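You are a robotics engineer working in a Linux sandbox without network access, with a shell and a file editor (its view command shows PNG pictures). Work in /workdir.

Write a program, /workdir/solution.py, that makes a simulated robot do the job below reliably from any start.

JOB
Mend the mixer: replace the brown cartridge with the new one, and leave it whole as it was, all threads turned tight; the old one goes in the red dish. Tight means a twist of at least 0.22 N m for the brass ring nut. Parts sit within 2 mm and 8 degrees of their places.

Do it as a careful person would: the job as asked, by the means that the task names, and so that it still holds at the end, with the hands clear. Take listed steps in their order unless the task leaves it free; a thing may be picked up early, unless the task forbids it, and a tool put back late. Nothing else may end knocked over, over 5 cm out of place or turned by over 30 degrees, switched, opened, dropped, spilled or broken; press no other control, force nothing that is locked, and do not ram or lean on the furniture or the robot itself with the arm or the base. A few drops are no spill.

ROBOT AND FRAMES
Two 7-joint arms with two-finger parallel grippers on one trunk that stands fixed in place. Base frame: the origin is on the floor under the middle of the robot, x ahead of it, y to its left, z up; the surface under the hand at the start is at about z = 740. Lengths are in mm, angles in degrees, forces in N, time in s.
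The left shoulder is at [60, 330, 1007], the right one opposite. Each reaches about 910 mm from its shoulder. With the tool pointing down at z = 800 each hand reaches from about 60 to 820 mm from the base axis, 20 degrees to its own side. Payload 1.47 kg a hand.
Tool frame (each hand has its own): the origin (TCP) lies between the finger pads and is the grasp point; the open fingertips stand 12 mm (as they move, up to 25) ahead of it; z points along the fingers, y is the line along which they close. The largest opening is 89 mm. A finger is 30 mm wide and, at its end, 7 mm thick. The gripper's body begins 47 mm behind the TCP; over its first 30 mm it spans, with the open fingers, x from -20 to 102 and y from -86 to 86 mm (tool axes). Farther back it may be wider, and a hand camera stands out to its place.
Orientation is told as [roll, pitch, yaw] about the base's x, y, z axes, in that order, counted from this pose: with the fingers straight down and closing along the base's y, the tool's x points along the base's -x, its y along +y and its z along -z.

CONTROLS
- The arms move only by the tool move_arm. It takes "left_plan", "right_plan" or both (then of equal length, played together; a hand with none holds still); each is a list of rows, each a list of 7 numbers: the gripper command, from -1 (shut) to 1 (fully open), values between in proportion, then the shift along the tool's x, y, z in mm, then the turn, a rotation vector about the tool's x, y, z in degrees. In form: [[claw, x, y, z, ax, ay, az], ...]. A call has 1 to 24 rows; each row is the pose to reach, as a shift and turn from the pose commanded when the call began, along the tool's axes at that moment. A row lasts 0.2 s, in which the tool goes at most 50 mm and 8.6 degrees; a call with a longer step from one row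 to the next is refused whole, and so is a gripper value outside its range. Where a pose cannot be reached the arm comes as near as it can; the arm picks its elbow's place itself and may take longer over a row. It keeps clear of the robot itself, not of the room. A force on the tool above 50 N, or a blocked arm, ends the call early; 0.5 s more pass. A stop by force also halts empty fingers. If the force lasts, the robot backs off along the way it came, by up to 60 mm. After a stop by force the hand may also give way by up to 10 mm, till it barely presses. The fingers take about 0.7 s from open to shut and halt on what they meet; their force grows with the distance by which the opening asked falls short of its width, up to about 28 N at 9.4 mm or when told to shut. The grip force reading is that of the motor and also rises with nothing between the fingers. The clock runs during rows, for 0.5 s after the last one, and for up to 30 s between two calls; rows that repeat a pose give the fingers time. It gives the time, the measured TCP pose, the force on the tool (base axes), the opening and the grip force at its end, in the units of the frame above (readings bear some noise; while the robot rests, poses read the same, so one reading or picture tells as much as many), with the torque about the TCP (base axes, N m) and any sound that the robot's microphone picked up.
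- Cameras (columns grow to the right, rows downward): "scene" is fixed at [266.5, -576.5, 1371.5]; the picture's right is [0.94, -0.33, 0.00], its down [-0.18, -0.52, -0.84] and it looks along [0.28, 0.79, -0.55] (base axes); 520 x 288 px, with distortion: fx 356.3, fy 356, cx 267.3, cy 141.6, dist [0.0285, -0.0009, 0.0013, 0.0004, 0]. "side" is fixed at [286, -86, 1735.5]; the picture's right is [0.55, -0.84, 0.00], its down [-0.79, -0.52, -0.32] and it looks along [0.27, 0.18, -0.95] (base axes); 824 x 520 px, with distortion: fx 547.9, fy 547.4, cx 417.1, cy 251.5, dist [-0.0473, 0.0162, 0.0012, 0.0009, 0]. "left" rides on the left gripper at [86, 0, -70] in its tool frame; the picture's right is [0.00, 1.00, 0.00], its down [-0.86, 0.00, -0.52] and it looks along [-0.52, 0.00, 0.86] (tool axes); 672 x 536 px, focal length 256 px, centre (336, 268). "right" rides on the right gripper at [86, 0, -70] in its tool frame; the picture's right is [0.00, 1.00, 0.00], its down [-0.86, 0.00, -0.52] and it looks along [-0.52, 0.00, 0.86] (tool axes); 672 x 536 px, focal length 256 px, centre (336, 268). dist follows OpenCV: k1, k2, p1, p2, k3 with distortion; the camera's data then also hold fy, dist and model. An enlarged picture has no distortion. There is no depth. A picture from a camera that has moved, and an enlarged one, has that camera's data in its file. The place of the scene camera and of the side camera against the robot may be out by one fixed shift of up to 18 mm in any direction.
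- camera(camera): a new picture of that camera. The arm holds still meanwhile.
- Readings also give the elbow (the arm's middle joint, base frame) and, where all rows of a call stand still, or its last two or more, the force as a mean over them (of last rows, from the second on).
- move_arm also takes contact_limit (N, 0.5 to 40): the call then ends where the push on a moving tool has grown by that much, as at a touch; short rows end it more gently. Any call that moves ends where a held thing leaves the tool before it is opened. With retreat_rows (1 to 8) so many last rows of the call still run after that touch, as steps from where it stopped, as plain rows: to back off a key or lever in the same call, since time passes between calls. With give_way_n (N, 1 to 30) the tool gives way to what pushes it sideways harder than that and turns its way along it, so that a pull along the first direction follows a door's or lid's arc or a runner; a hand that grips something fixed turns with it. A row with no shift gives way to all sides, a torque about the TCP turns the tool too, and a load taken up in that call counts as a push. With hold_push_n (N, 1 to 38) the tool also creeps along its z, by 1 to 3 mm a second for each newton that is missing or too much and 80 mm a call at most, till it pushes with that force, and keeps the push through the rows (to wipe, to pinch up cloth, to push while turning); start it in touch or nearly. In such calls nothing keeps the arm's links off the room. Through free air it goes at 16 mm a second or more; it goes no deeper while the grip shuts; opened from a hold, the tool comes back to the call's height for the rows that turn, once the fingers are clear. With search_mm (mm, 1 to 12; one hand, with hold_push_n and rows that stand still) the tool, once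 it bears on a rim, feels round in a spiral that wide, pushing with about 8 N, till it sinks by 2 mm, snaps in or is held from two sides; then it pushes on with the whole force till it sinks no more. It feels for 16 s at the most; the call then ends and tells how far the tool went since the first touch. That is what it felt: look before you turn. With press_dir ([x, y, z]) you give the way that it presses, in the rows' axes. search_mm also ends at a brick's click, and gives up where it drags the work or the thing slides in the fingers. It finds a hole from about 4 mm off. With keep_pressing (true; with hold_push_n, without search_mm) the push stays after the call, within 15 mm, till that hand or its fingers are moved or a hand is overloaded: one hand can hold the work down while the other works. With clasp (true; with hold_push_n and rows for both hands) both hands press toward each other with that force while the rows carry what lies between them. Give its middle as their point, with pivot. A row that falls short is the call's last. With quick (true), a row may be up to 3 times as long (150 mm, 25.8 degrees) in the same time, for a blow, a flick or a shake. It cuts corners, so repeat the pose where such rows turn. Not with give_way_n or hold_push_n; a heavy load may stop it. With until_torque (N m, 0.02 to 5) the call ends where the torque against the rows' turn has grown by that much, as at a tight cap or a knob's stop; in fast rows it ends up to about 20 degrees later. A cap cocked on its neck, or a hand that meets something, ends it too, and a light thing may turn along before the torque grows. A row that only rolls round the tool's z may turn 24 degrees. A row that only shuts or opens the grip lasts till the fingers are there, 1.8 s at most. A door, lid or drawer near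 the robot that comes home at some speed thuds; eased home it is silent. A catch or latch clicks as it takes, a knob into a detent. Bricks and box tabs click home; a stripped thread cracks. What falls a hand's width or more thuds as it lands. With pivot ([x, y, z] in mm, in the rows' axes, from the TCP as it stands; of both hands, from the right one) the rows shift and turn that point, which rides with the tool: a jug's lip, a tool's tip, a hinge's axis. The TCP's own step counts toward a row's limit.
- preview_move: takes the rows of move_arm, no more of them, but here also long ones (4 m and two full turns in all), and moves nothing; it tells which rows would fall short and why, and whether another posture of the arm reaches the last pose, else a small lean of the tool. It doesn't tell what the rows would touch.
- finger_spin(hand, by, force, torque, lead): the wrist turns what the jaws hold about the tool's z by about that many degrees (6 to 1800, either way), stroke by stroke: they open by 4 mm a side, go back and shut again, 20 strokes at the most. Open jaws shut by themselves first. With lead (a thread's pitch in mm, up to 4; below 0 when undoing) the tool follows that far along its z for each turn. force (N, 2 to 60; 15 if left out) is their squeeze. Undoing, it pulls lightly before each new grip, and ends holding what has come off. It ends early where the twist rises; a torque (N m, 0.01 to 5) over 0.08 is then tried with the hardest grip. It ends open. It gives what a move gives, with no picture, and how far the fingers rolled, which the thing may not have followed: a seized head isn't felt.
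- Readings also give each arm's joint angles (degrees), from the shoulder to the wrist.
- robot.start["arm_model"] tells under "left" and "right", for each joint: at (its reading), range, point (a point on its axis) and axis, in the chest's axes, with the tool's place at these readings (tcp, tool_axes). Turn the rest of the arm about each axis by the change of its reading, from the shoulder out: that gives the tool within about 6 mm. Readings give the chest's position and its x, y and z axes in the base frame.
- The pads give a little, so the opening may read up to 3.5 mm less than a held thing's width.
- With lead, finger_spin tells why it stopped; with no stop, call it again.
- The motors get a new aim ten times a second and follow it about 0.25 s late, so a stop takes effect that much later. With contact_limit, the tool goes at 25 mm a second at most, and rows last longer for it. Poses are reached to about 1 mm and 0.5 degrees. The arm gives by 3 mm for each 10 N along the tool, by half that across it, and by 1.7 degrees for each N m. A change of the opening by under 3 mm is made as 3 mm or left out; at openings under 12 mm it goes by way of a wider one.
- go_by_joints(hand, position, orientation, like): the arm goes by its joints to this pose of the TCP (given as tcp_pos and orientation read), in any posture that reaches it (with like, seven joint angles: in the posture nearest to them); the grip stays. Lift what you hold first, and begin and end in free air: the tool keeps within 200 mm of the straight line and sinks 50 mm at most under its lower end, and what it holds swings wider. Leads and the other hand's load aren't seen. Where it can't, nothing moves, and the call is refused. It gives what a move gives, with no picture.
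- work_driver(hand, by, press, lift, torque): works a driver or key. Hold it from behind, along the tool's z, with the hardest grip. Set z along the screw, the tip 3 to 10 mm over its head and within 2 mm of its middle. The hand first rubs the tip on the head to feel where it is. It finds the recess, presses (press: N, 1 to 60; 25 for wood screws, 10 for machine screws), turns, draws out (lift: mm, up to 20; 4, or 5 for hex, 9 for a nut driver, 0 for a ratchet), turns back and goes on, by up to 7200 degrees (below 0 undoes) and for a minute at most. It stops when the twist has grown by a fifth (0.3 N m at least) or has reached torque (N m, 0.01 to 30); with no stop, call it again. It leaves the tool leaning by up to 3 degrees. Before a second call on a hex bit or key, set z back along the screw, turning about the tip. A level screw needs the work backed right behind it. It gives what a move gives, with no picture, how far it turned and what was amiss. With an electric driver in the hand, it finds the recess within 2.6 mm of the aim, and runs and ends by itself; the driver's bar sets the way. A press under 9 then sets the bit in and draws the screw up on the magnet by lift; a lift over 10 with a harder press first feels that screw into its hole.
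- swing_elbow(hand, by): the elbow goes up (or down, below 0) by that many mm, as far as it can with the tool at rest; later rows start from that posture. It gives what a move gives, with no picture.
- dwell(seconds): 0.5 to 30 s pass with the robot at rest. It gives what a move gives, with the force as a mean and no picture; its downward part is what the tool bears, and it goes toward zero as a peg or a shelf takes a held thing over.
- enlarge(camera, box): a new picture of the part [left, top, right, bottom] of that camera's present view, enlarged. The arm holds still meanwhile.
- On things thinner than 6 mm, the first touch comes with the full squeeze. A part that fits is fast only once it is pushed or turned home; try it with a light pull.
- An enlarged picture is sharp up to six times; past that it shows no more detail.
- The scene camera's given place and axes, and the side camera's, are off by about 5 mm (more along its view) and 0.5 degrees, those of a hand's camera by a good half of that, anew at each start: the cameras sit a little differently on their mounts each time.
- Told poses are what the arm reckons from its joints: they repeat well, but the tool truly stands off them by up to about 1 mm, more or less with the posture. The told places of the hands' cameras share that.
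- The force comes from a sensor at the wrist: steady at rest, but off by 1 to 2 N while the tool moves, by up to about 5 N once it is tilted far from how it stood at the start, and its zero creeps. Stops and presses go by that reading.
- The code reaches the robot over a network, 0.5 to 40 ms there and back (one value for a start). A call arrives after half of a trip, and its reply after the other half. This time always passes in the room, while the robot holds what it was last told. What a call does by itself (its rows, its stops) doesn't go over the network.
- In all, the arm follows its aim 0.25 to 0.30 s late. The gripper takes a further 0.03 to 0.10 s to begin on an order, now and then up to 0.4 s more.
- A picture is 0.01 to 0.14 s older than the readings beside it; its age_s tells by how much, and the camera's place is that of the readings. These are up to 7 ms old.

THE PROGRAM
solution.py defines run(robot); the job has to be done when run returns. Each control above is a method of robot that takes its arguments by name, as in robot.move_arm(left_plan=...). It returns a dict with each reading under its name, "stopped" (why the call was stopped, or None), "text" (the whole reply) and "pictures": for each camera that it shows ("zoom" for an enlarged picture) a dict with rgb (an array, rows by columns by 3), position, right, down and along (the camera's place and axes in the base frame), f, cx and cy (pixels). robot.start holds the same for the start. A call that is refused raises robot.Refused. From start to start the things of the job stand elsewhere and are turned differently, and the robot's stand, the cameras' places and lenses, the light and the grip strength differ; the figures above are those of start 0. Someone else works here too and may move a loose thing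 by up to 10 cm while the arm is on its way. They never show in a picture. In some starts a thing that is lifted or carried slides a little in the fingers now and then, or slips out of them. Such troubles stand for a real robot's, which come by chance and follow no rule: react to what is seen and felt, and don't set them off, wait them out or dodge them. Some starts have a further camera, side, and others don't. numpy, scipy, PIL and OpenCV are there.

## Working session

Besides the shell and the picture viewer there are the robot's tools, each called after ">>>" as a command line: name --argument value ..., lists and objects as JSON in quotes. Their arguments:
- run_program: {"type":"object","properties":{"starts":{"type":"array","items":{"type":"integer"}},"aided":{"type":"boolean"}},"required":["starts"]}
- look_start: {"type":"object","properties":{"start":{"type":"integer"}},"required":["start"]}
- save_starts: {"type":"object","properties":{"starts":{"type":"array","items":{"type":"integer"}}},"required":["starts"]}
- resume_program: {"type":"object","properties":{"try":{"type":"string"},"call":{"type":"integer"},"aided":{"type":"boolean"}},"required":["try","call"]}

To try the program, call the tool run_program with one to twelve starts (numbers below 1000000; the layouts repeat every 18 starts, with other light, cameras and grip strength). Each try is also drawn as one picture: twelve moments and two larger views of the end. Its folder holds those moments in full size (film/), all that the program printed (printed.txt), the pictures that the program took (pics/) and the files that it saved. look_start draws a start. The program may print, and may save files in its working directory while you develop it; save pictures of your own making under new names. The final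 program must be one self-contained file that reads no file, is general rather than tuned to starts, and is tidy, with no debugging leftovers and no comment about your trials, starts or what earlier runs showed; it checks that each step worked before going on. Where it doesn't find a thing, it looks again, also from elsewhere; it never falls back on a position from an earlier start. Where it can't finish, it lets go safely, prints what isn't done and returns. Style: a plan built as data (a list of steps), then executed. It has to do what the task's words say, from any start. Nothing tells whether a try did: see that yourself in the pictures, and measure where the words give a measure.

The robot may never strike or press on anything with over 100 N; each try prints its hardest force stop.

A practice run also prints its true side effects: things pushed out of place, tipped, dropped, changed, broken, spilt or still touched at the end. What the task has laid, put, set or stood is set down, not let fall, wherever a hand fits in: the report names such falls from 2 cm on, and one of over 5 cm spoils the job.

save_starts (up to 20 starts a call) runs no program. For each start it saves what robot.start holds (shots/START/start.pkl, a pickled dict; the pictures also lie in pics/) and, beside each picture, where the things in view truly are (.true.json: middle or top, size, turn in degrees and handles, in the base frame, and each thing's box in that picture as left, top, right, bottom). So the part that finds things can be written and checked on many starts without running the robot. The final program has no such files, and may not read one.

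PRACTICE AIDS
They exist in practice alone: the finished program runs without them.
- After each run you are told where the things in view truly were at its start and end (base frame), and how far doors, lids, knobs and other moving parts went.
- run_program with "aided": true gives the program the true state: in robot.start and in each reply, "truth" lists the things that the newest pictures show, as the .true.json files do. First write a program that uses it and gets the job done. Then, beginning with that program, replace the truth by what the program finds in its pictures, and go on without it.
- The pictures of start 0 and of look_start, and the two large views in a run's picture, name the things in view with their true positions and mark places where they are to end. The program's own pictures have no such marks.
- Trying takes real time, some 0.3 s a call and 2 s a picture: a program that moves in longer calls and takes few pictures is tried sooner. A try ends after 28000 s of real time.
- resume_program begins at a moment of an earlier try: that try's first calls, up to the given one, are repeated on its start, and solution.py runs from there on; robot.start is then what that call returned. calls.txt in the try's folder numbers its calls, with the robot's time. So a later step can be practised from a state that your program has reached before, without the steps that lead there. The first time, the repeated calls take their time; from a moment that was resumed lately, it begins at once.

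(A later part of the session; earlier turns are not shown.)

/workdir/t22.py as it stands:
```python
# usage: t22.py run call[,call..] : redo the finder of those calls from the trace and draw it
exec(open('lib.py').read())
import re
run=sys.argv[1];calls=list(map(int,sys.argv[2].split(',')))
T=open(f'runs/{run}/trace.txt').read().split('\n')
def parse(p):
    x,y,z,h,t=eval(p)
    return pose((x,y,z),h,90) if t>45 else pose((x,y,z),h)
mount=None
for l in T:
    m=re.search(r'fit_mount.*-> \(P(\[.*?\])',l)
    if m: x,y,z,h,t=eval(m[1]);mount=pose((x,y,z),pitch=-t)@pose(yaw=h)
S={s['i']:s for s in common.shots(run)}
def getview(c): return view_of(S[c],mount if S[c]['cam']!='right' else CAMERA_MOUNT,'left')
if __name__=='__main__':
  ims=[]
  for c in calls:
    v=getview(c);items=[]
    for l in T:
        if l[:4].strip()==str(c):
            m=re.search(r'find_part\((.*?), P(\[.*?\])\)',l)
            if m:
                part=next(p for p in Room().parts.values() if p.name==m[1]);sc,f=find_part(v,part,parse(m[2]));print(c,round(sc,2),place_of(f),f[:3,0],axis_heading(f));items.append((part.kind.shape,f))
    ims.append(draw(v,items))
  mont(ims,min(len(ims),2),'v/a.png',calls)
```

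```bash
cd /workdir; cat src/h_job.py; cat devlog.py t28.py
```

```text
# ---------------------------------------------------------------- the job

TIGHT = 0.34              # N m, with a margin over what the job asks for
SNAP_FORCE = 30.0
PAST_STEM = 28.0          # at this opening the fingertips bear on the dome, either side of the stem
NUDGES = [(0, 0, 0), (0, 0, 0)] + [(*level(angle, radius)[:2], turn) for radius in (0.6, 1.2)
                                   for angle, turn in zip(range(0, 720, 120), (0, 2.5, -2.5) * 2)]


class Job(Handler):
    """The steps of the job.  Each can be run again after a mishap and then does what is left of it."""

    def seat(self, part):
        """The part's target on the tap; the lever goes the way that the stem is turned."""
        room = self.room
        along = room.parts['new'].pose if part.kind is LEVER_KIND else room.tap
        return [(0, pose(place_of(room.tap) + (0, 0, part.kind.rest), heading(along)))]

    def dish_places(self, _):
        shifts = grid(span(10, 10), span(5, 5), [DISH_FLOOR - BOARD])
        return [(2 * math.hypot(*shift[:2]), self.room.dish @ pose(shift, yaw))
                for shift in shifts for yaw in range(0, 360, 10)]

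    def stand_ready(self, part):
        self.make_ready(part, self.seat)

    def take_off(self, part):
        self.locate(part)
        if self.room.over_tap(part.pose):
            self.put(self.fetch(part, self.parking), self.parking)
            self.locate(part)

    def discard(self, part):
        for _ in range(3):
            self.locate(part)
            if not self.room.over_tap(part.pose):
                self.locate_dish()
                if not self.confirm(self.active, part):
                    continue
                if self.room.in_dish(part):
                    return
            self.put(self.fetch(part, self.dish_places), self.dish_places, self.see_dish)
        raise Trouble(f'the {part.name} is not in the dish')

    def fit(self, part):
        """Put the part on the tap, as far as it goes without force."""
        self.locate(part)
        if not self.room.over_tap(part.pose):
            view = self.inspect_tap()
            if part.kind is LEVER_KIND:
                self.measure_stem(view)
            self.insert(self.fetch(part, self.seat))
        self.inspect_tap()

    def measure_stem(self, view):
        cartridge = self.room.parts['new']
        score, frame = find_seated(view, STEM, cartridge.pose, 90)
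        if score > SURE and abs(wrap(heading(frame) - heading(self.room.tap))) < 6:
            cartridge.pose = frame

    def insert(self, arm):
        part, kind, room = arm.held, arm.held.kind, self.room
        seat = self.seat(part)[0][1]

        def over(height, nudge=(0, 0, 0)):
            return moved(seat, (*nudge[:2], height - kind.rest), (0, 0, nudge[2])) @ inverse(arm.hold)

        def check_fit():
            if not self.best_target(arm, [(0, seat)]):
                raise Trouble(f'the {part.name} has slid too far in the fingers')

        check_fit()
        self.travel(arm, over(kind.clear + 8))
        self.look_in_hand(arm)
        check_fit()
        score, block = find_flat(arm.look(), BLOCK, room.tap, 100, 15)
        if score > 0.65 and apart(block, room.tap) > 4:
            raise Trouble('the tap has been moved')
        arm.settle(over(kind.clear + 8), 1.2)
        blocked = arm.touch(over(kind.gate), 5, 4)
        for nudge in [] if blocked else NUDGES:
            self.check_hold(arm)
            arm.line(over(kind.gate, nudge))
            arm.settle(over(kind.gate, nudge), 0.5)
            short = self.lower(arm, over(kind.rest), 2.2)
            if short < -8:
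                break
            if short < 2.2:
                return self.release(arm, seat)
            arm.touch(raised(arm.aim, over(kind.gate)[2, 3] - arm.aim[2, 3]), kind.pull, 3)
            self.look_in_hand(arm)
        self.check_hold(arm)
        part.pose = arm.tool @ arm.hold
        self.lift(arm, part, RIM + kind.clear + 8 - part.pose[2, 3])
        raise Trouble(f'the {part.name} does not go onto the tap')

    def screw_on(self, nut):
        self.fit(nut)
        arm, start = self.left, self.nut_grasp(nut, 330)
        self.travel(arm, arm.within_reach(raised(start, self.rise(nut))), nut.kind.width + SPREAD)
        tight = not arm.touch(start, 5, 5) and any(self.tighten(nut) for _ in range(7))
        self.let_go(arm, nut)
        self.inspect_tap()
        if not tight or nut.pose[2, 3] > RIM + nut.kind.seat + 2.5:
            self.take_off(nut)
            raise Trouble(f'the {nut.name} did not run down its thread')

    def tighten(self, nut):
        """One stroke of the wrist, slow once the nut begins to bear; tells whether it is tight."""
        arm = self.left
        idle = self.regrip_nut(nut, 330)
        creeping, twists = 0, [0.0] * 8
        while (left := arm.posture(arm.aim)[1] - 25) > 2:
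            if creeping or max(twists[-3:]) > 0.14:
                creeping = max(creeping - 1, 0)
                self.turn_nut(nut, -1.5, 1.5)
            elif self.turn_nut(nut, -min(left, 105), 4.5, until_torque=0.12):
                creeping = 12
            twists.append(arm.twist - idle)
            if np.mean(twists[-3:]) > TIGHT or np.mean(twists[-8:]) > TIGHT - 0.06:
                return True
        return False

    def snap_on(self, part):
        """Put a cover on and press it home with the fingertips."""
        self.fit(part)
        arm = self.left
        arm.grip(PAST_STEM if part.kind is DOME_KIND else 0)
        home = RIM + part.kind.seat + part.kind.height + fingertip(arm.opening)
        above = moved(arm.aim, (*(part.pose - arm.tool)[:2, 3], 0))
        arm.line(above)
        idle, arm.heard = arm.push, ''
        arm.touch(raised(above, home - 4 - above[2, 3]), 3, 2.5)
        for _ in range(12):
            if 'snap' in arm.heard or arm.push - idle > SNAP_FORCE:
                break
            arm.line(raised(arm.aim, -2.5))
        pressed = 'snap' in arm.heard or arm.push - idle > SNAP_FORCE and arm.tool[2, 3] < home + 1.5
        arm.line(above, 10)
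        part.pose = raised(part.pose, RIM + part.kind.seat - part.pose[2, 3])
        self.inspect_tap()
        if not pressed or arm.heard.rfind('pop') > arm.heard.rfind('snap'):
            self.take_off(part)
            raise Trouble(f'the {part.name} did not snap home')

    def free_hands(self):
        """Set down whatever a hand still holds."""
        for arm in self.arms:
            if arm.held:
                self.put(arm, lambda part: self.parking(part) + self.as_held(arm))

    def withdraw(self):
        for arm in self.arms:
            self.travel(arm, arm.rest, MAX_OPENING)

    def carry_out(self, step):
        """Run a step until it works; gives what went wrong last if it never does."""
        for _ in range(step.tries):
            try:
                self.free_hands()
                step.action(self, *(self.room.parts[key] for key in step.parts))
                return None
            except (Trouble, self.robot.Refused) as trouble:
                print(f'{step.words}: {trouble}')
                reason = trouble
        return reason


@dataclass
class Step:
    words: str
    action: callable
    parts: tuple = ()
    tries: int = 6


PLAN = [
    Step('find the tap', Job.find_work, tries=2),
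    Step('measure how the camera sits', Job.calibrate, tries=3),
    Step('find the red dish', Job.locate_dish, tries=2),
    Step('stand the new cartridge ready', Job.stand_ready, ('new',)),
    Step('pull off the lever', Job.take_off, ('lever',)),
    Step('pull off the dome', Job.take_off, ('dome',)),
    Step('unscrew the ring nut', Job.take_off, ('nut',)),
    Step('put the old cartridge in the dish', Job.discard, ('old',)),
    Step('set the new cartridge in', Job.fit, ('new',)),
    Step('screw the ring nut tight', Job.screw_on, ('nut',)),
    Step('snap the dome on', Job.snap_on, ('dome',)),
    Step('snap the lever on', Job.snap_on, ('lever',)),
    Step('see that the old cartridge is in the dish', Job.discard, ('old',)),
]
LAST_STEP = Step('take the hands away', Job.withdraw, tries=3)


def run(robot):
    job = Job(robot)
    for number, step in enumerate(PLAN):
        if job.carry_out(step):
            print('Not done: ' + '; '.join(step.words for step in PLAN[number:]) + '.')
            break
    else:
        print('The mixer is mended and the old cartridge is in the dish.')
    job.carry_out(LAST_STEP)

import pickle as _pickle, time as _time
_T = []
_S = {'depth': 0, 'spy': None}
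def _note(text):
    spy = _S['spy']
    _T.append('%4d %6.1f %s%s' % (len(spy.log) - 1, spy.t, '  ' * _S['depth'], text))
def _fmt(x):
    if isinstance(x, np.ndarray) and x.shape == (4, 4):
        if x[2, 2] < -0.3: return 'T' + str(np.round(x[:3, 3], 1).tolist() + np.round(tool_angles(x), 1).tolist())
        return 'P' + str(np.round(x[:3, 3], 1).tolist() + [round(axis_heading(x) if lies(x) else heading(x), 1), round(tilt(x), 1)])
    if isinstance(x, np.ndarray): return str(np.round(x, 1).tolist()) if x.size < 7 else 'arr'
    if isinstance(x, (float, np.floating)): return '%.2f' % x
    if isinstance(x, Part): return x.name
    if isinstance(x, Arm): return x.side
    if isinstance(x, Step): return x.words
    if isinstance(x, Move): return 'Move(%.0f %s hold %s -> %s)' % (x.cost, x.arm.side, _fmt(inverse(x.hold)), _fmt(x.target))
    if isinstance(x, tuple): return '(' + ', '.join(map(_fmt, x)) + ')'
    if isinstance(x, list): return 'list%d' % len(x)
    if isinstance(x, Shape): return next((k for k, v in globals().items() if v is x), 'shape')
    if isinstance(x, (int, str, bool, np.bool_)) or x is None: return str(x)[:60]
    return ''
def _wrap(fn, name, enter):
    def call(*a, **k):
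        head = name + '(' + ', '.join(filter(None, map(_fmt, a))) + ')'
        t0 = _time.process_time()
        if enter: _note(head); _S['depth'] += 1
        try: out = fn(*a, **k)
        except Exception as e:
            _S['depth'] -= enter; _note('!! %s: %r' % (name, e)); raise
        _S['depth'] -= enter
        dt = _time.process_time() - t0
        extra = ''
        if name == 'look_in_hand': extra = ' hold ' + _fmt(inverse(a[1].hold))
        if name in ('settle', 'touch', 'grip', 'lower', 'turn_nut', 'travel', 'regrip_nut'):
            arm = a[0] if isinstance(a[0], Arm) else a[1] if isinstance(a[1], Arm) else a[0].left
            extra = ' at %s w %.1f F %s tw %.2f %s' % (_fmt(arm.tool), arm.opening, arm.reading[arm.side + '_ft_force'], arm.twist, arm.heard)
        if not enter or out is not None or extra: _note((head if not enter else '= ' + name) + ' -> ' + _fmt(out) + extra + (' cpu %.1f' % dt if dt > 2 and not enter else ''))
        return out
    return call
for _n in 'find_board find_dish find_flat find_part find_on_tap find_in_hand candidates fit_mount'.split():
    globals()[_n] = _wrap(globals()[_n], _n, 0)
for _c, _enter, _names in ((Job, 1, 'carry_out pick put insert unscrew locate inspect_tap lift release'),
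                           (Job, 0, 'choose travel look_in_hand lower turn_nut regrip_nut parking turning_places'), (Arm, 0, 'settle touch grip')):
    for _n in _names.split(): setattr(_c, _n, _wrap(getattr(_c, _n), _n, _enter))
class _Spy:
    def __init__(s, robot):
        s._r = robot; s.start = robot.start; s.Refused = robot.Refused; s.log = [('start', {}, s._strip(robot.start))]; s.t = 0
    def _strip(s, rep):
        o = dict(rep)
        o['pictures'] = {c: {k: v for k, v in p.items() if k != 'rgb'} for c, p in rep.get('pictures', {}).items()}
        return o
    def __getattr__(s, name):
        fn = getattr(s._r, name)
        def call(**kw):
            rep = fn(**kw)
            s.log.append((name, kw, s._strip(rep))); s.t = rep.get('t', s.t)
            if rep.get('heard'): _note('HEARD ' + str(rep['heard']))
            if rep.get('stopped') and 'as much as was asked' not in rep['stopped']: _note('STOP ' + rep['stopped'][:110])
            return rep
        return call
_run = run
def run(robot):
    spy = _S['spy'] = _Spy(robot); _T.clear()
    try:
        _run(spy)
    finally:
        _pickle.dump(spy.log, open('log.pkl', 'wb'))
        open('trace.txt', 'w').write('\n'.join(_T) + '\n')
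# t28.py run calls : montage of pictures
import sys
run,calls=sys.argv[1:3];sys.argv=['',run,calls]
exec(open("t22.py").read().split("if __name__")[0])
mont([draw(getview(c),[]) for c in calls],min(2,len(calls)),'v/a.png',calls)
```

```bash
cd /workdir; grep -n "carry_out\|!!\|HEARD\|STOP" runs/016_start35/trace.txt | cut -c1-200
```

```text
1:   0    0.0 carry_out(find the tap)
8:   4   12.1 carry_out(measure how the camera sits)
21:  16   40.0 carry_out(find the red dish)
25:  18   46.1 carry_out(stand the new cartridge ready)
84:  54  114.2   !! put: Trouble('the new cartridge cannot be set down where it should go')
103:  66  133.0 carry_out(pull off the lever)
120:  76  148.8       HEARD pop
139:  84  161.4 carry_out(pull off the dome)
156:  93  182.1       HEARD pop
175: 101  193.7 carry_out(unscrew the ring nut)
235: 158  292.4 carry_out(put the old cartridge in the dish)
257: 168  314.6     HEARD thud
258: 168  314.6     STOP stopped in row 10 (left hand): the held thing left the tool; the commanded pose is now the measured one
260: 169  315.5     !! travel: Trouble('the old cartridge slipped out of the fingers')
261: 169  315.5   !! put: Trouble('the old cartridge slipped out of the fingers')
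308: 198  353.7 carry_out(set the new cartridge in)
348: 228  398.7 carry_out(screw the ring nut tight)
425: 298  541.1   STOP stopped in row 22 (left hand): the torque grew by the amount asked; the commanded pose is now the measured one
441: 311  555.2 carry_out(snap the dome on)
465: 327  575.2     HEARD thud
466: 327  575.2     STOP stopped in row 15 (left hand): the held thing left the tool; the commanded pose is now the measured one
468: 328  576.1     !! travel: Trouble('the dome slipped out of the fingers')
469: 328  576.1   !! insert: Trouble('the dome slipped out of the fingers')
484: 340  588.7     !! inspect_tap: Trouble('the dome is not seen in its place on the tap')
524: 368  630.0   !! insert: Trouble('the dome does not go onto the tap')
581: 405  677.7   !! insert: Trouble('the dome has slid too far in the fingers')
623: 430  704.9   !! insert: Trouble('the dome has slid too far in the fingers')
671: 456  735.6   !! insert: Trouble('the dome has slid too far in the fingers')
713: 481  764.4   !! insert: Trouble('the dome has slid too far in the fingers')
714: 481  764.4 = carry_out -> 
715: 481  764.4 carry_out(take the hands away)
```

View /workdir/runs/016_start35/film.png

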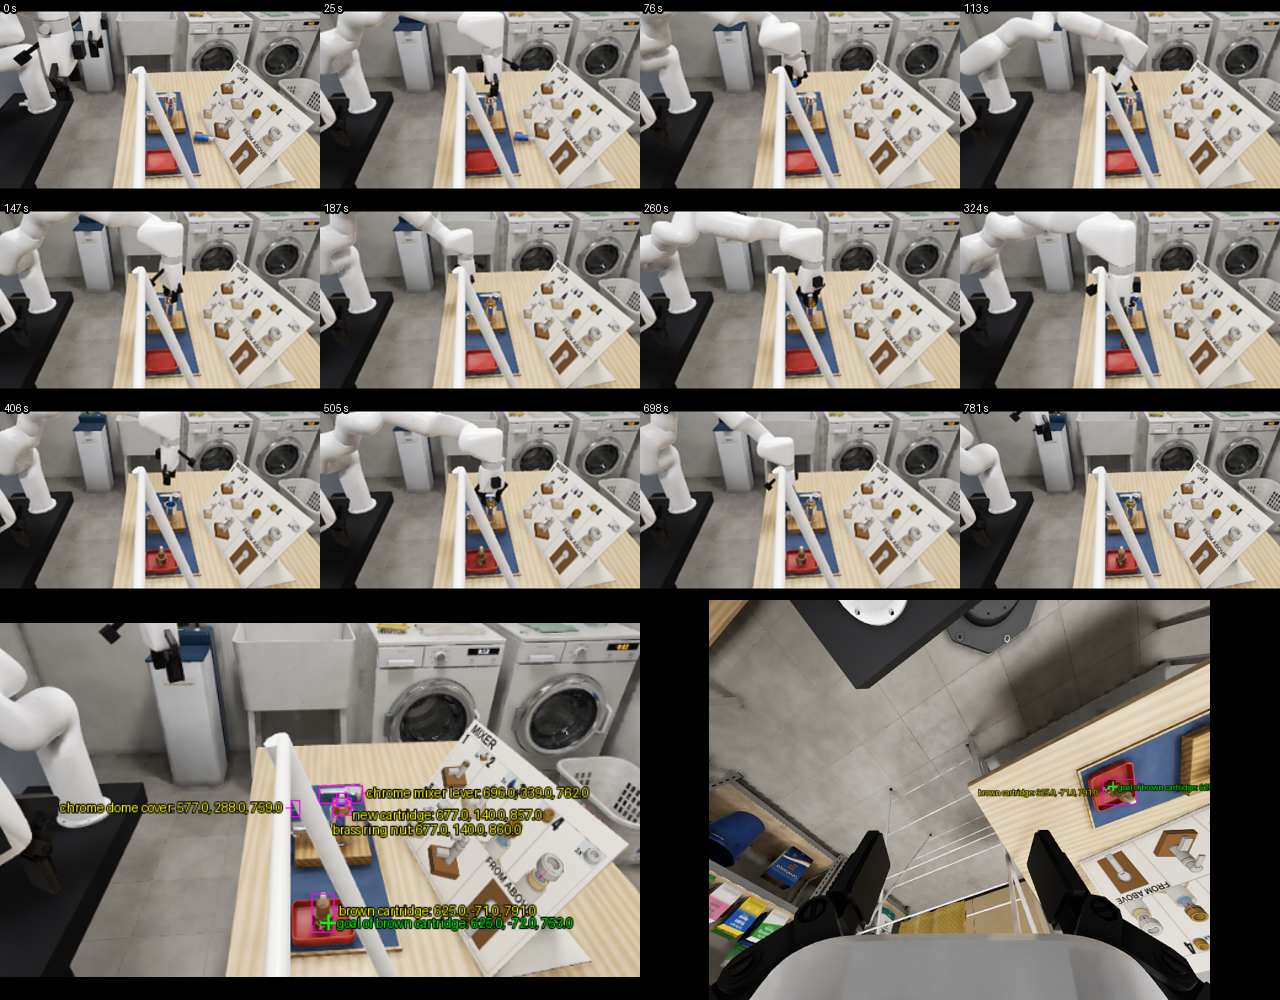

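```bash
cd /workdir; sed -n 441,600p runs/016_start35/trace.txt | cut -c1-230
```

```text
 311  555.2 carry_out(snap the dome on)
 311  555.2   locate(dome)
 311  555.2   inspect_tap()
 312  557.1     travel(left, T[677.9, 140.0, 940.0, 7.9, 0.0, 0.0], 89.00) -> None at T[677.6, 139.9, 939.5, 7.9, -0.3, -0.1] w 88.4 F [0.6, 0.3, -0.5] tw 0.04 poppopthud
 313  557.1     find_flat(BLOCK, P[677.9, 140.0, 857.0, 179.4, 0.0], 12, 6) -> (0.90, P[677.1, 139.3, 857.0, 179.4, 0.0])
 314  557.1     find_on_tap(ring nut, P[677.1, 139.3, 857.0, 179.4, 0.0]) -> (0.79, P[678.0, 140.0, 848.1, 163.5, 0.0])
 314  557.1   = inspect_tap -> 
 314  557.1   locate(dome)
 314  557.1   choose(dome, list1) -> Move(4 left hold T[-0.0, -0.0, 28.4, -135.0, 0.0, 0.0] -> P[678.0, 140.0, 858.0, 179.4, 0.0])
 314  557.1   pick(dome, Move(4 left hold T[-0.0, -0.0, 28.4, -135.0, 0.0, 0.0] -> P[678.0, 140.0, 858.0, 179.4, 0.0]))
 315  562.2     travel(left, T[578.0, 387.2, 806.1, 45.0, 0.0, 0.0], 69.20) -> None at T[577.2, 387.1, 805.5, 45.2, -0.2, -0.2] w 69.7 F [0.6, 0.3, -0.1] tw 0.02 poppopthud
 316  562.2     find_part(dome, P[578.0, 387.2, 748.7, 180.0, 0.0]) -> (0.85, P[578.9, 387.5, 748.7, -180.0, 0.0])
 318  563.8     settle(left, T[578.9, 387.5, 806.1, 45.0, 0.0, 0.0], 1.20) -> None at T[579.5, 388.1, 805.7, 45.2, 0.1, 0.2] w 69.7 F [0.5, 0.5, -0.4] tw 0.03 poppopthud
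 319  565.5     touch(left, T[578.9, 387.5, 777.1, 45.0, 0.0, 0.0], 5, 5) -> False at T[578.6, 387.9, 775.9, 45.2, -0.1, -0.1] w 69.7 F [0.8, 0.3, -0.3] tw 0.02 poppopthud
 320  565.5     find_part(dome, P[578.9, 387.5, 748.7, -180.0, 0.0]) -> (0.88, P[579.1, 387.5, 748.6, -180.0, 0.0])
 323  567.8     settle(left, T[579.1, 387.5, 777.0, 45.0, 0.0, 0.0]) -> None at T[578.9, 388.2, 777.3, 45.2, -0.1, -0.1] w 69.7 F [0.7, 0.3, -0.5] tw 0.03 poppopthud
 324  569.1     grip(left, 0) -> None at T[578.8, 388.3, 777.4, 45.2, -0.1, -0.1] w 48.9 F [0.7, 0.3, -0.3] tw 0.03 poppopthud
 324  569.1     lift(left, dome, 35.00)
 325  571.4       touch(left, T[579.1, 387.5, 812.0, 45.0, 0.0, 0.0], 16, 4) -> False at T[578.8, 388.0, 812.7, 45.2, -0.1, -0.1] w 48.9 F [0.6, 0.4, -0.7] tw 0.01 poppopthud
 326  571.4       find_in_hand(P[579.1, 387.2, 783.9, -180.0, 0.0]) -> (0.75, P[578.7, 387.8, 784.0, 180.0, 0.3])
 326  571.4       look_in_hand(left) -> True hold T[0.0, -0.1, 28.7, -134.8, -0.4, -0.3]
 326  571.4     = lift -> True
 326  571.4   = pick -> True
 326  571.4   insert(left)
 327  575.2     HEARD thud
 327  575.2     STOP stopped in row 15 (left hand): the held thing left the tool; the commanded pose is now the measured one
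 328  576.1     grip(left, 0) -> None at T[672.7, 156.6, 958.2, 44.8, 0.0, -0.3] w 0.0 F [0.6, 0.3, -0.3] tw 0.04 poppopthudthud
 328  576.1     !! travel: Trouble('the dome slipped out of the fingers')
 328  576.1   !! insert: Trouble('the dome slipped out of the fingers')
 328  576.1   locate(dome)
 328  576.1     inspect_tap()
 329  578.6       travel(left, T[678.0, 140.0, 940.0, 7.9, 0.0, 0.0], 89.00) -> None at T[678.4, 139.9, 940.1, 8.0, 0.0, -0.2] w 88.9 F [0.7, 0.2, -0.3] tw 0.03 poppopthudthud
 330  578.6       find_flat(BLOCK, P[678.0, 140.0, 857.0, 179.4, 0.0], 12, 6) -> (0.91, P[676.7, 139.4, 857.0, 179.4, 0.0])
 331  578.6       find_on_tap(dome, P[676.7, 139.4, 857.0, 179.4, 0.0]) -> (0.27, P[673.2, 144.6, 858.0, 179.4, 0.0])
 332  580.5       travel(left, T[676.7, 139.4, 940.0, 7.8, 0.0, 0.0], 89.00) -> None at T[677.4, 139.0, 940.2, 8.0, 0.0, -0.2] w 88.9 F [0.7, 0.3, -0.4] tw 0.03 poppopthudthud
 333  580.5       find_flat(BLOCK, P[676.7, 139.4, 857.0, 179.4, 0.0], 12, 6) -> (0.90, P[676.9, 139.6, 857.0, 179.4, 0.0])
 334  580.5       find_on_tap(dome, P[676.9, 139.6, 857.0, 179.4, 0.0]) -> (0.27, P[673.4, 144.7, 858.0, 179.4, 0.0])
 335  584.5       travel(left, T[676.9, 139.6, 940.0, 97.9, 0.0, 0.0], 89.00) -> None at T[677.1, 139.8, 940.5, 97.8, 0.2, -0.1] w 88.9 F [0.7, 0.1, -0.3] tw 0.03 poppopthudthud
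 336  584.5       find_flat(BLOCK, P[676.9, 139.6, 857.0, 179.4, 0.0], 12, 6) -> (0.92, P[678.1, 140.0, 857.0, 179.5, 0.0])
 337  584.5       find_on_tap(dome, P[678.1, 140.0, 857.0, 179.5, 0.0]) -> (0.33, P[680.9, 133.2, 858.0, 179.5, 0.0])
 338  588.7       travel(left, T[678.1, 140.0, 940.0, -172.1, 0.0, 0.0], 89.00) -> None at T[678.7, 140.0, 939.7, -172.0, 0.0, 0.2] w 88.9 F [0.6, 0.4, -0.4] tw 0.02 poppopthudthud
 339  588.7       find_flat(BLOCK, P[678.1, 140.0, 857.0, 179.5, 0.0], 12, 6) -> (0.93, P[677.6, 140.6, 857.0, 179.4, 0.0])
 340  588.7       find_on_tap(dome, P[677.6, 140.6, 857.0, 179.4, 0.0]) -> (0.29, P[682.7, 135.6, 858.0, 179.4, 0.0])
 340  588.7     !! inspect_tap: Trouble('the dome is not seen in its place on the tap')
 342  595.7     travel(left, T[672.6, 156.3, 959.0, 14.2, 0.0, 0.0], 89.00) -> None at T[672.4, 156.0, 959.7, 14.1, -0.3, -0.1] w 88.9 F [0.5, 0.2, -0.2] tw 0.03 poppopthudthud
 343  595.7     candidates(dome, P[672.6, 156.3, 769.0, 179.4, 0.0], 180) -> list4
 344  595.7     find_part(dome, P[644.6, 260.3, 749.0, 179.4, 0.0]) -> (0.64, P[647.0, 262.2, 748.9, 179.4, 0.0])
 345  595.7     find_part(dome, P[724.6, 136.3, 775.0, 179.4, 0.0]) -> (0.42, P[725.9, 136.2, 775.0, 179.4, 0.0])
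 346  595.7     find_part(dome, P[738.6, 142.3, 749.0, 179.4, 0.0]) -> (0.35, P[737.0, 141.6, 749.0, 179.4, 0.0])
 347  595.7     find_part(dome, P[730.6, 344.3, 749.0, 179.4, 0.0]) -> (0.27, P[730.3, 342.6, 749.0, 179.4, 0.0])
 347  595.7   inspect_tap()
 348  598.9     travel(left, T[677.6, 140.6, 940.0, 8.0, 0.0, 0.0], 89.00) -> None at T[677.4, 141.0, 939.7, 7.8, -0.1, -0.1] w 88.9 F [0.8, 0.2, -0.3] tw 0.04 poppopthudthud
 349  598.9     find_flat(BLOCK, P[677.6, 140.6, 857.0, 179.4, 0.0], 12, 6) -> (0.91, P[676.8, 139.3, 857.0, 179.4, 0.0])
 350  598.9     find_on_tap(ring nut, P[676.8, 139.3, 857.0, 179.4, 0.0]) -> (0.78, P[677.7, 140.1, 848.0, 163.5, 0.0])
 350  598.9   = inspect_tap -> 
 350  598.9   locate(dome)
 350  598.9   choose(dome, list1) -> Move(10 left hold T[0.0, 0.0, 28.4, 60.0, 0.0, -0.0] -> P[677.7, 140.1, 858.0, 179.4, 0.0])
 350  598.9   pick(dome, Move(10 left hold T[0.0, 0.0, 28.4, 60.0, 0.0, -0.0] -> P[677.7, 140.1, 858.0, 179.4, 0.0]))
 352  609.5     travel(left, T[647.0, 262.2, 806.3, -120.6, 0.0, 0.0], 69.20) -> None at T[646.9, 262.0, 805.9, -120.6, -0.1, -0.1] w 68.9 F [0.8, 0.4, -0.5] tw 0.03 poppopthudthud
 353  609.5     find_part(dome, P[647.0, 262.2, 748.9, 179.4, 0.0]) -> (0.51, P[644.0, 260.7, 748.8, 179.4, 0.0])
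 354  610.4     settle(left, T[644.0, 260.7, 806.2, -120.6, 0.0, 0.0], 1.20) -> None at T[644.0, 260.8, 806.9, -120.6, -0.1, 0.0] w 68.9 F [0.5, 0.3, -0.3] tw 0.02 poppopthudthud
 355  612.1     touch(left, T[644.0, 260.7, 777.2, -120.6, 0.0, 0.0], 5, 5) -> False at T[644.2, 260.8, 777.0, -120.7, -0.1, -0.1] w 68.9 F [0.6, 0.2, -0.2] tw 0.04 poppopthudthud
 356  612.1     find_part(dome, P[644.0, 260.7, 748.8, 179.4, 0.0]) -> (0.47, P[643.2, 259.6, 748.8, 179.4, 0.0])
 358  613.7     settle(left, T[643.2, 259.6, 777.2, -120.6, 0.0, 0.0]) -> None at T[642.9, 259.7, 776.8, -120.6, -0.1, 0.0] w 68.9 F [0.8, 0.3, -0.4] tw 0.04 poppopthudthud
 359  615.3     grip(left, 0) -> None at T[642.5, 259.2, 776.8, -120.6, 0.3, -0.2] w 48.9 F [0.7, 0.3, -0.2] tw 0.04 poppopthudthud
 359  615.3     lift(left, dome, 35.00)
 360  617.6       touch(left, T[643.2, 259.6, 812.2, -120.6, 0.0, 0.0], 16, 4) -> False at T[642.2, 259.3, 812.2, -120.6, 0.3, -0.2] w 48.9 F [0.5, 0.3, -0.7] tw 0.03 poppopthudthud
 361  617.6       find_in_hand(P[642.9, 259.7, 784.2, 179.4, 0.0]) -> (0.53, P[643.5, 261.6, 781.1, 178.7, 14.4])
 361  617.6       look_in_hand(left) -> True hold T[5.2, 8.8, 29.4, 60.0, 14.7, 0.0]
 361  617.6     = lift -> True
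 361  617.6   = pick -> True
 361  617.6   insert(left)
 362  622.5     travel(left, T[672.4, 131.4, 938.4, -120.7, 14.7, 0.0]) -> None at T[672.6, 130.3, 937.6, -120.8, 14.7, -0.1] w 48.9 F [1.5, 0.1, -0.9] tw 0.07 poppopthudthud
 363  622.5     find_in_hand(P[677.9, 139.1, 908.2, 179.3, 0.1]) -> (0.51, P[680.4, 143.0, 913.8, 179.3, 1.4])
 363  622.5     look_in_hand(left) -> True hold T[8.0, 13.2, 23.4, 60.0, 16.1, 0.1]
 364  622.5     find_flat(BLOCK, P[677.7, 140.1, 857.0, 179.4, 0.0], 100, 15) -> (0.79, P[677.6, 141.0, 857.0, 179.4, 0.0])
 365  625.3     settle(left, T[669.6, 127.0, 932.4, -120.7, 16.1, 0.1], 1.20) -> None at T[669.9, 128.0, 932.3, -120.6, 16.2, 0.0] w 48.9 F [1.3, 0.4, -1.2] tw 0.07 poppopthudthud
 366  627.9     touch(left, T[669.6, 127.0, 899.4, -120.7, 16.1, 0.1], 5, 4) -> True at T[669.5, 127.2, 901.7, -120.7, 16.2, 0.0] w 48.9 F [1.5, -0.2, -0.2] tw 0.08 poppopthudthud
 366  627.9     lift(left, dome, 30.68)
 367  630.0       touch(left, T[669.5, 127.2, 932.4, -120.7, 16.2, 0.0], 16, 4) -> False at T[669.6, 127.5, 933.0, -120.6, 16.2, 0.1] w 48.9 F [1.4, 0.2, -0.9] tw 0.08 poppopthudthud
 368  630.0       find_in_hand(P[677.7, 140.7, 909.6, 179.5, 0.1]) -> (0.52, P[677.3, 140.3, 909.0, 179.4, 1.1]) cpu 2.0
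 368  630.0       look_in_hand(left) -> True hold T[7.8, 13.3, 23.7, 60.0, 17.3, -0.0] cpu 2.1
 368  630.0     = lift -> True
 368  630.0   !! insert: Trouble('the dome does not go onto the tap')
 368  630.0   put(left)
 368  630.0     parking(dome) -> list288
 369  635.7     travel(left, T[570.6, 275.5, 811.7, -120.6, 16.2, 0.1]) -> None at T[569.6, 275.5, 811.4, -120.7, 16.2, 0.0] w 48.9 F [1.2, 0.0, -0.8] tw 0.08 poppopthudthud
 370  635.7     find_in_hand(P[577.3, 288.3, 787.4, 179.3, 1.1]) -> (0.41, P[575.2, 284.8, 782.1, 179.3, 0.8])
 370  635.7     look_in_hand(left) -> False hold T[7.8, 13.3, 23.7, 60.0, 17.3, -0.0]
 370  635.7     parking(dome) -> list288
 372  641.1     touch(left, T[570.6, 275.5, 765.7, -120.7, 16.2, 0.0], 3, 2.50) -> True at T[570.3, 275.3, 780.1, -120.7, 16.2, 0.0] w 48.9 F [1.0, 0.0, -0.4] tw 0.08 poppopthudthud
 372  641.1     lower(left, T[570.6, 275.5, 776.7, -120.7, 16.2, 0.0], 4) -> 3.42 at T[570.3, 275.3, 780.1, -120.7, 16.2, 0.0] w 48.9 F [1.0, 0.0, -0.4] tw 0.08 poppopthudthud
 372  641.1     release(left, P[578.3, 288.2, 752.7, 179.3, 1.1])
 373  642.2       grip(left, 69.20) -> None at T[570.3, 275.3, 780.1, -120.7, 16.2, 0.0] w 68.9 F [1.2, -0.1, -0.8] tw 0.08 poppopthudthud
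 375  643.1     find_part(dome, P[578.3, 288.2, 752.7, 179.3, 1.1]) -> (0.42, P[578.3, 289.4, 752.7, 179.3, 1.1])
 375  643.1   = put -> False
 375  643.1   locate(dome)
 377  652.4     travel(left, T[578.3, 288.2, 959.0, 25.4, 0.0, 0.0], 89.00) -> None at T[577.4, 288.3, 959.0, 25.5, 0.1, -0.1] w 88.9 F [0.5, 0.1, -0.4] tw 0.03 poppopthudthud
 378  652.4     candidates(dome, P[578.3, 288.2, 769.0, 179.4, 0.0], 180) -> list4
 379  652.4     find_part(dome, P[574.3, 284.2, 749.0, 179.4, 0.0]) -> (0.65, P[576.5, 285.2, 749.0, 179.4, 0.0])
 380  652.4     find_part(dome, P[738.3, 104.2, 775.0, 179.4, 0.0]) -> (0.35, P[736.5, 102.3, 775.0, 179.4, 0.0])
 381  652.4     find_part(dome, P[728.3, 338.2, 749.0, 179.4, 0.0]) -> (0.29, P[730.5, 339.8, 749.0, 179.4, 0.0])
 382  652.4     find_part(dome, P[764.3, 90.2, 749.0, 179.4, 0.0]) -> (0.31, P[760.8, 87.1, 749.0, 179.4, 0.0])
 382  652.4   inspect_tap()
 383  656.5     travel(left, T[677.7, 140.1, 940.0, 7.9, 0.0, 0.0], 89.00) -> None at T[678.0, 140.4, 939.8, 7.9, 0.1, -0.1] w 88.9 F [0.5, 0.1, -0.5] tw 0.04 poppopthudthud
 384  656.5     find_flat(BLOCK, P[677.7, 140.1, 857.0, 179.4, 0.0], 12, 6) -> (0.91, P[676.6, 139.7, 857.0, 179.2, 0.0])
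 385  656.5     find_on_tap(ring nut, P[676.6, 139.7, 857.0, 179.2, 0.0]) -> (0.79, P[677.7, 140.0, 847.9, 163.6, 0.0])
 385  656.5   = inspect_tap -> 
 385  656.5   locate(dome)
 385  656.5   choose(dome, list1) -> Move(4 left hold T[-0.0, 0.0, 28.4, -150.0, -0.0, 0.0] -> P[677.7, 140.0, 858.0, 179.2, 0.0])
 385  656.5   pick(dome, Move(4 left hold T[-0.0, 0.0, 28.4, -150.0, -0.0, 0.0] -> P[677.7, 140.0, 858.0, 179.2, 0.0]))
 386  660.9     travel(left, T[576.5, 285.2, 806.4, 29.4, 0.0, 0.0], 69.20) -> None at T[576.1, 285.2, 806.5, 29.5, 0.2, 0.0] w 68.9 F [0.6, 0.3, 0.3] tw 0.03 poppopthudthud
 387  660.9     find_part(dome, P[576.5, 285.2, 749.0, 179.4, 0.0]) -> (0.49, P[576.3, 285.6, 748.9, 179.4, 0.0])
 387  660.9     settle(left, T[576.3, 285.6, 806.3, 29.4, 0.0, 0.0], 1.20) -> None at T[576.1, 285.2, 806.5, 29.5, 0.2, 0.0] w 68.9 F [0.6, 0.3, 0.3] tw 0.03 poppopthudthud
 388  662.8     touch(left, T[576.3, 285.6, 777.3, 29.4, 0.0, 0.0], 5, 5) -> False at T[575.7, 285.8, 777.1, 29.5, 0.2, 0.0] w 68.9 F [0.6, 0.3, -0.1] tw 0.03 poppopthudthud
 389  662.8     find_part(dome, P[576.3, 285.6, 748.9, 179.4, 0.0]) -> (0.40, P[581.5, 286.5, 748.9, 179.4, 0.0])
 390  663.6   = pick -> False
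 390  663.6   locate(dome)
 391  666.1     travel(left, T[576.3, 285.6, 959.0, 25.1, 0.0, 0.0], 89.00) -> None at T[575.9, 285.7, 959.3, 25.3, 0.2, -0.1] w 88.9 F [0.5, 0.3, -0.7] tw 0.02 poppopthudthud
 392  666.1     candidates(dome, P[576.3, 285.6, 769.0, 179.2, 0.0], 180) -> list4
 393  666.1     find_part(dome, P[574.3, 283.6, 749.0, 179.2, 0.0]) -> (0.61, P[575.8, 285.0, 748.9, 179.2, 0.0])
 394  666.1     find_part(dome, P[738.3, 105.6, 775.0, 179.2, 0.0]) -> (0.34, P[737.2, 103.6, 775.0, 179.2, 0.0])
 395  666.1     find_part(dome, P[772.3, 87.6, 740.0, 179.2, 0.0]) -> (0.29, P[769.0, 82.7, 740.0, 179.2, 0.0])
 396  666.1     find_part(dome, P[764.3, 91.6, 749.0, 179.2, 0.0]) -> (0.30, P[761.8, 88.9, 749.0, 179.2, 0.0])
 396  666.1   choose(dome, list1) -> Move(4 left hold T[0.0, 0.0, 28.4, -150.0, -0.0, -0.0] -> P[677.7, 140.0, 858.0, 179.2, 0.0])
 396  666.1   pick(dome, Move(4 left hold T[0.0, 0.0, 28.4, -150.0, -0.0, -0.0] -> P[677.7, 140.0, 858.0, 179.2, 0.0]))
 397  670.7     travel(left, T[575.8, 285.0, 806.3, 29.2, 0.0, 0.0], 69.20) -> None at T[575.4, 285.2, 806.9, 29.3, 0.2, -0.1] w 68.9 F [0.4, 0.4, -0.5] tw 0.03 poppopthudthud
 398  670.7     find_part(dome, P[575.8, 285.0, 748.9, 179.2, 0.0]) -> (0.48, P[577.4, 285.8, 748.9, 179.2, 0.0])
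 399  671.5     settle(left, T[577.4, 285.8, 806.3, 29.2, 0.0, 0.0], 1.20) -> None at T[577.1, 285.2, 805.4, 29.3, 0.2, -0.1] w 68.9 F [0.5, 0.3, -0.5] tw 0.04 poppopthudthud
 400  673.2     touch(left, T[577.4, 285.8, 777.3, 29.2, 0.0, 0.0], 5, 5) -> False at T[577.5, 285.7, 776.9, 29.3, 0.2, -0.1] w 68.9 F [0.3, 0.5, -0.2] tw 0.04 poppopthudthud
 401  673.2     find_part(dome, P[577.4, 285.8, 748.9, 179.2, 0.0]) -> (0.47, P[576.8, 285.9, 749.0, 179.2, 0.0])
 402  674.1     settle(left, T[576.8, 285.9, 777.4, 29.2, 0.0, 0.0]) -> None at T[576.5, 286.1, 776.9, 29.3, -0.5, 0.1] w 68.9 F [0.3, 0.4, -0.4] tw 0.03 poppopthudthud
 403  675.4     grip(left, 0) -> None at T[576.6, 285.9, 777.0, 29.2, -0.5, 0.0] w 48.9 F [0.3, 0.3, -0.3] tw 0.04 poppopthudthud
 403  675.4     lift(left, dome, 35.00)
 404  677.7       touch(left, T[576.8, 285.9, 812.4, 29.2, 0.0, 0.0], 16, 4) -> False at T[576.6, 285.2, 812.3, 29.2, -0.5, 0.0] w 48.9 F [0.5, 0.2, -0.9] tw 0.03 poppopthudthud
 405  677.7       find_in_hand(P[576.8, 285.2, 784.3, 179.2, 0.0]) -> (0.57, P[577.5, 285.7, 781.2, 178.5, 14.3])
 405  677.7       look_in_hand(left) -> True hold T[-5.9, -3.0, 30.4, -150.0, 13.8, 0.6]
 405  677.7     = lift -> True
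 405  677.7   = pick -> True
 405  677.7   insert(left)
 405  677.7   !! insert: Trouble('the dome has slid too far in the fingers')
 405  677.7   put(left)
 405  677.7     parking(dome) -> list288
 406  680.0     travel(left, T[584.2, 291.3, 814.4, 30.0, 13.8, 0.6]) -> None at T[584.0, 291.0, 814.1, 30.1, 13.5, 0.9] w 48.9 F [0.2, 0.8, -1.1] tw 0.06 poppopthudthud
 407  680.0     find_in_hand(P[578.1, 288.2, 783.7, -180.0, 0.4]) -> (0.56, P[577.5, 287.7, 784.5, -180.0, 0.8])
 407  680.0     look_in_hand(left) -> True hold T[-6.1, -3.3, 29.7, -150.0, 12.8, 0.6]
 407  680.0     parking(dome) -> list288
 409  684.7     touch(left, T[584.4, 291.5, 767.7, 30.0, 12.8, 0.6], 3, 2.50) -> True at T[584.2, 291.2, 781.0, 30.1, 12.3, 0.7] w 48.9 F [0.4, 0.7, -0.5] tw 0.06 poppopthudthud
 409  684.7     lower(left, T[584.4, 291.5, 778.7, 30.0, 12.8, 0.6], 4) -> 2.35 at T[584.2, 291.2, 781.0, 30.1, 12.3, 0.7] w 48.9 F [0.4, 0.7, -0.5] tw 0.06 poppopthudthud
 409  684.7     release(left, P[578.3, 288.2, 749.0, 180.0, 0.0])
 410  686.0       grip(left, 69.20) -> None at T[584.2, 291.3, 781.0, 30.1, 12.3, 0.7] w 68.9 F [0.2, 0.6, -0.5] tw 0.06 poppopthudthud
 412  686.9     find_part(dome, P[578.3, 288.2, 749.0, 180.0, 0.0]) -> (0.42, P[581.1, 289.3, 749.1, 180.0, 0.0])
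 412  686.9   = put -> False
 412  686.9   locate(dome)
 413  690.0     travel(left, T[578.3, 288.2, 959.0, 25.4, 0.0, 0.0], 89.00) -> None at T[578.9, 288.8, 958.8, 25.3, 0.1, -0.1] w 88.9 F [0.3, 0.4, -0.5] tw 0.04 poppopthudthud
 414  690.0     candidates(dome, P[578.3, 288.2, 769.0, 179.2, 0.0], 180) -> list4
 415  690.0     find_part(dome, P[576.3, 286.2, 749.0, 179.2, 0.0]) -> (0.61, P[578.1, 287.8, 748.9, 179.2, 0.0])
 416  690.0     find_part(dome, P[738.3, 104.2, 775.0, 179.2, 0.0]) -> (0.35, P[736.4, 102.0, 775.0, 179.2, 0.0])
 417  690.0     find_part(dome, P[728.3, 338.2, 749.0, 179.2, 0.0]) -> (0.28, P[730.8, 340.0, 749.0, 179.2, 0.0])
 418  690.0     find_part(dome, P[762.3, 88.2, 749.0, 179.2, 0.0]) -> (0.29, P[760.6, 86.7, 749.0, 179.2, 0.0])
```

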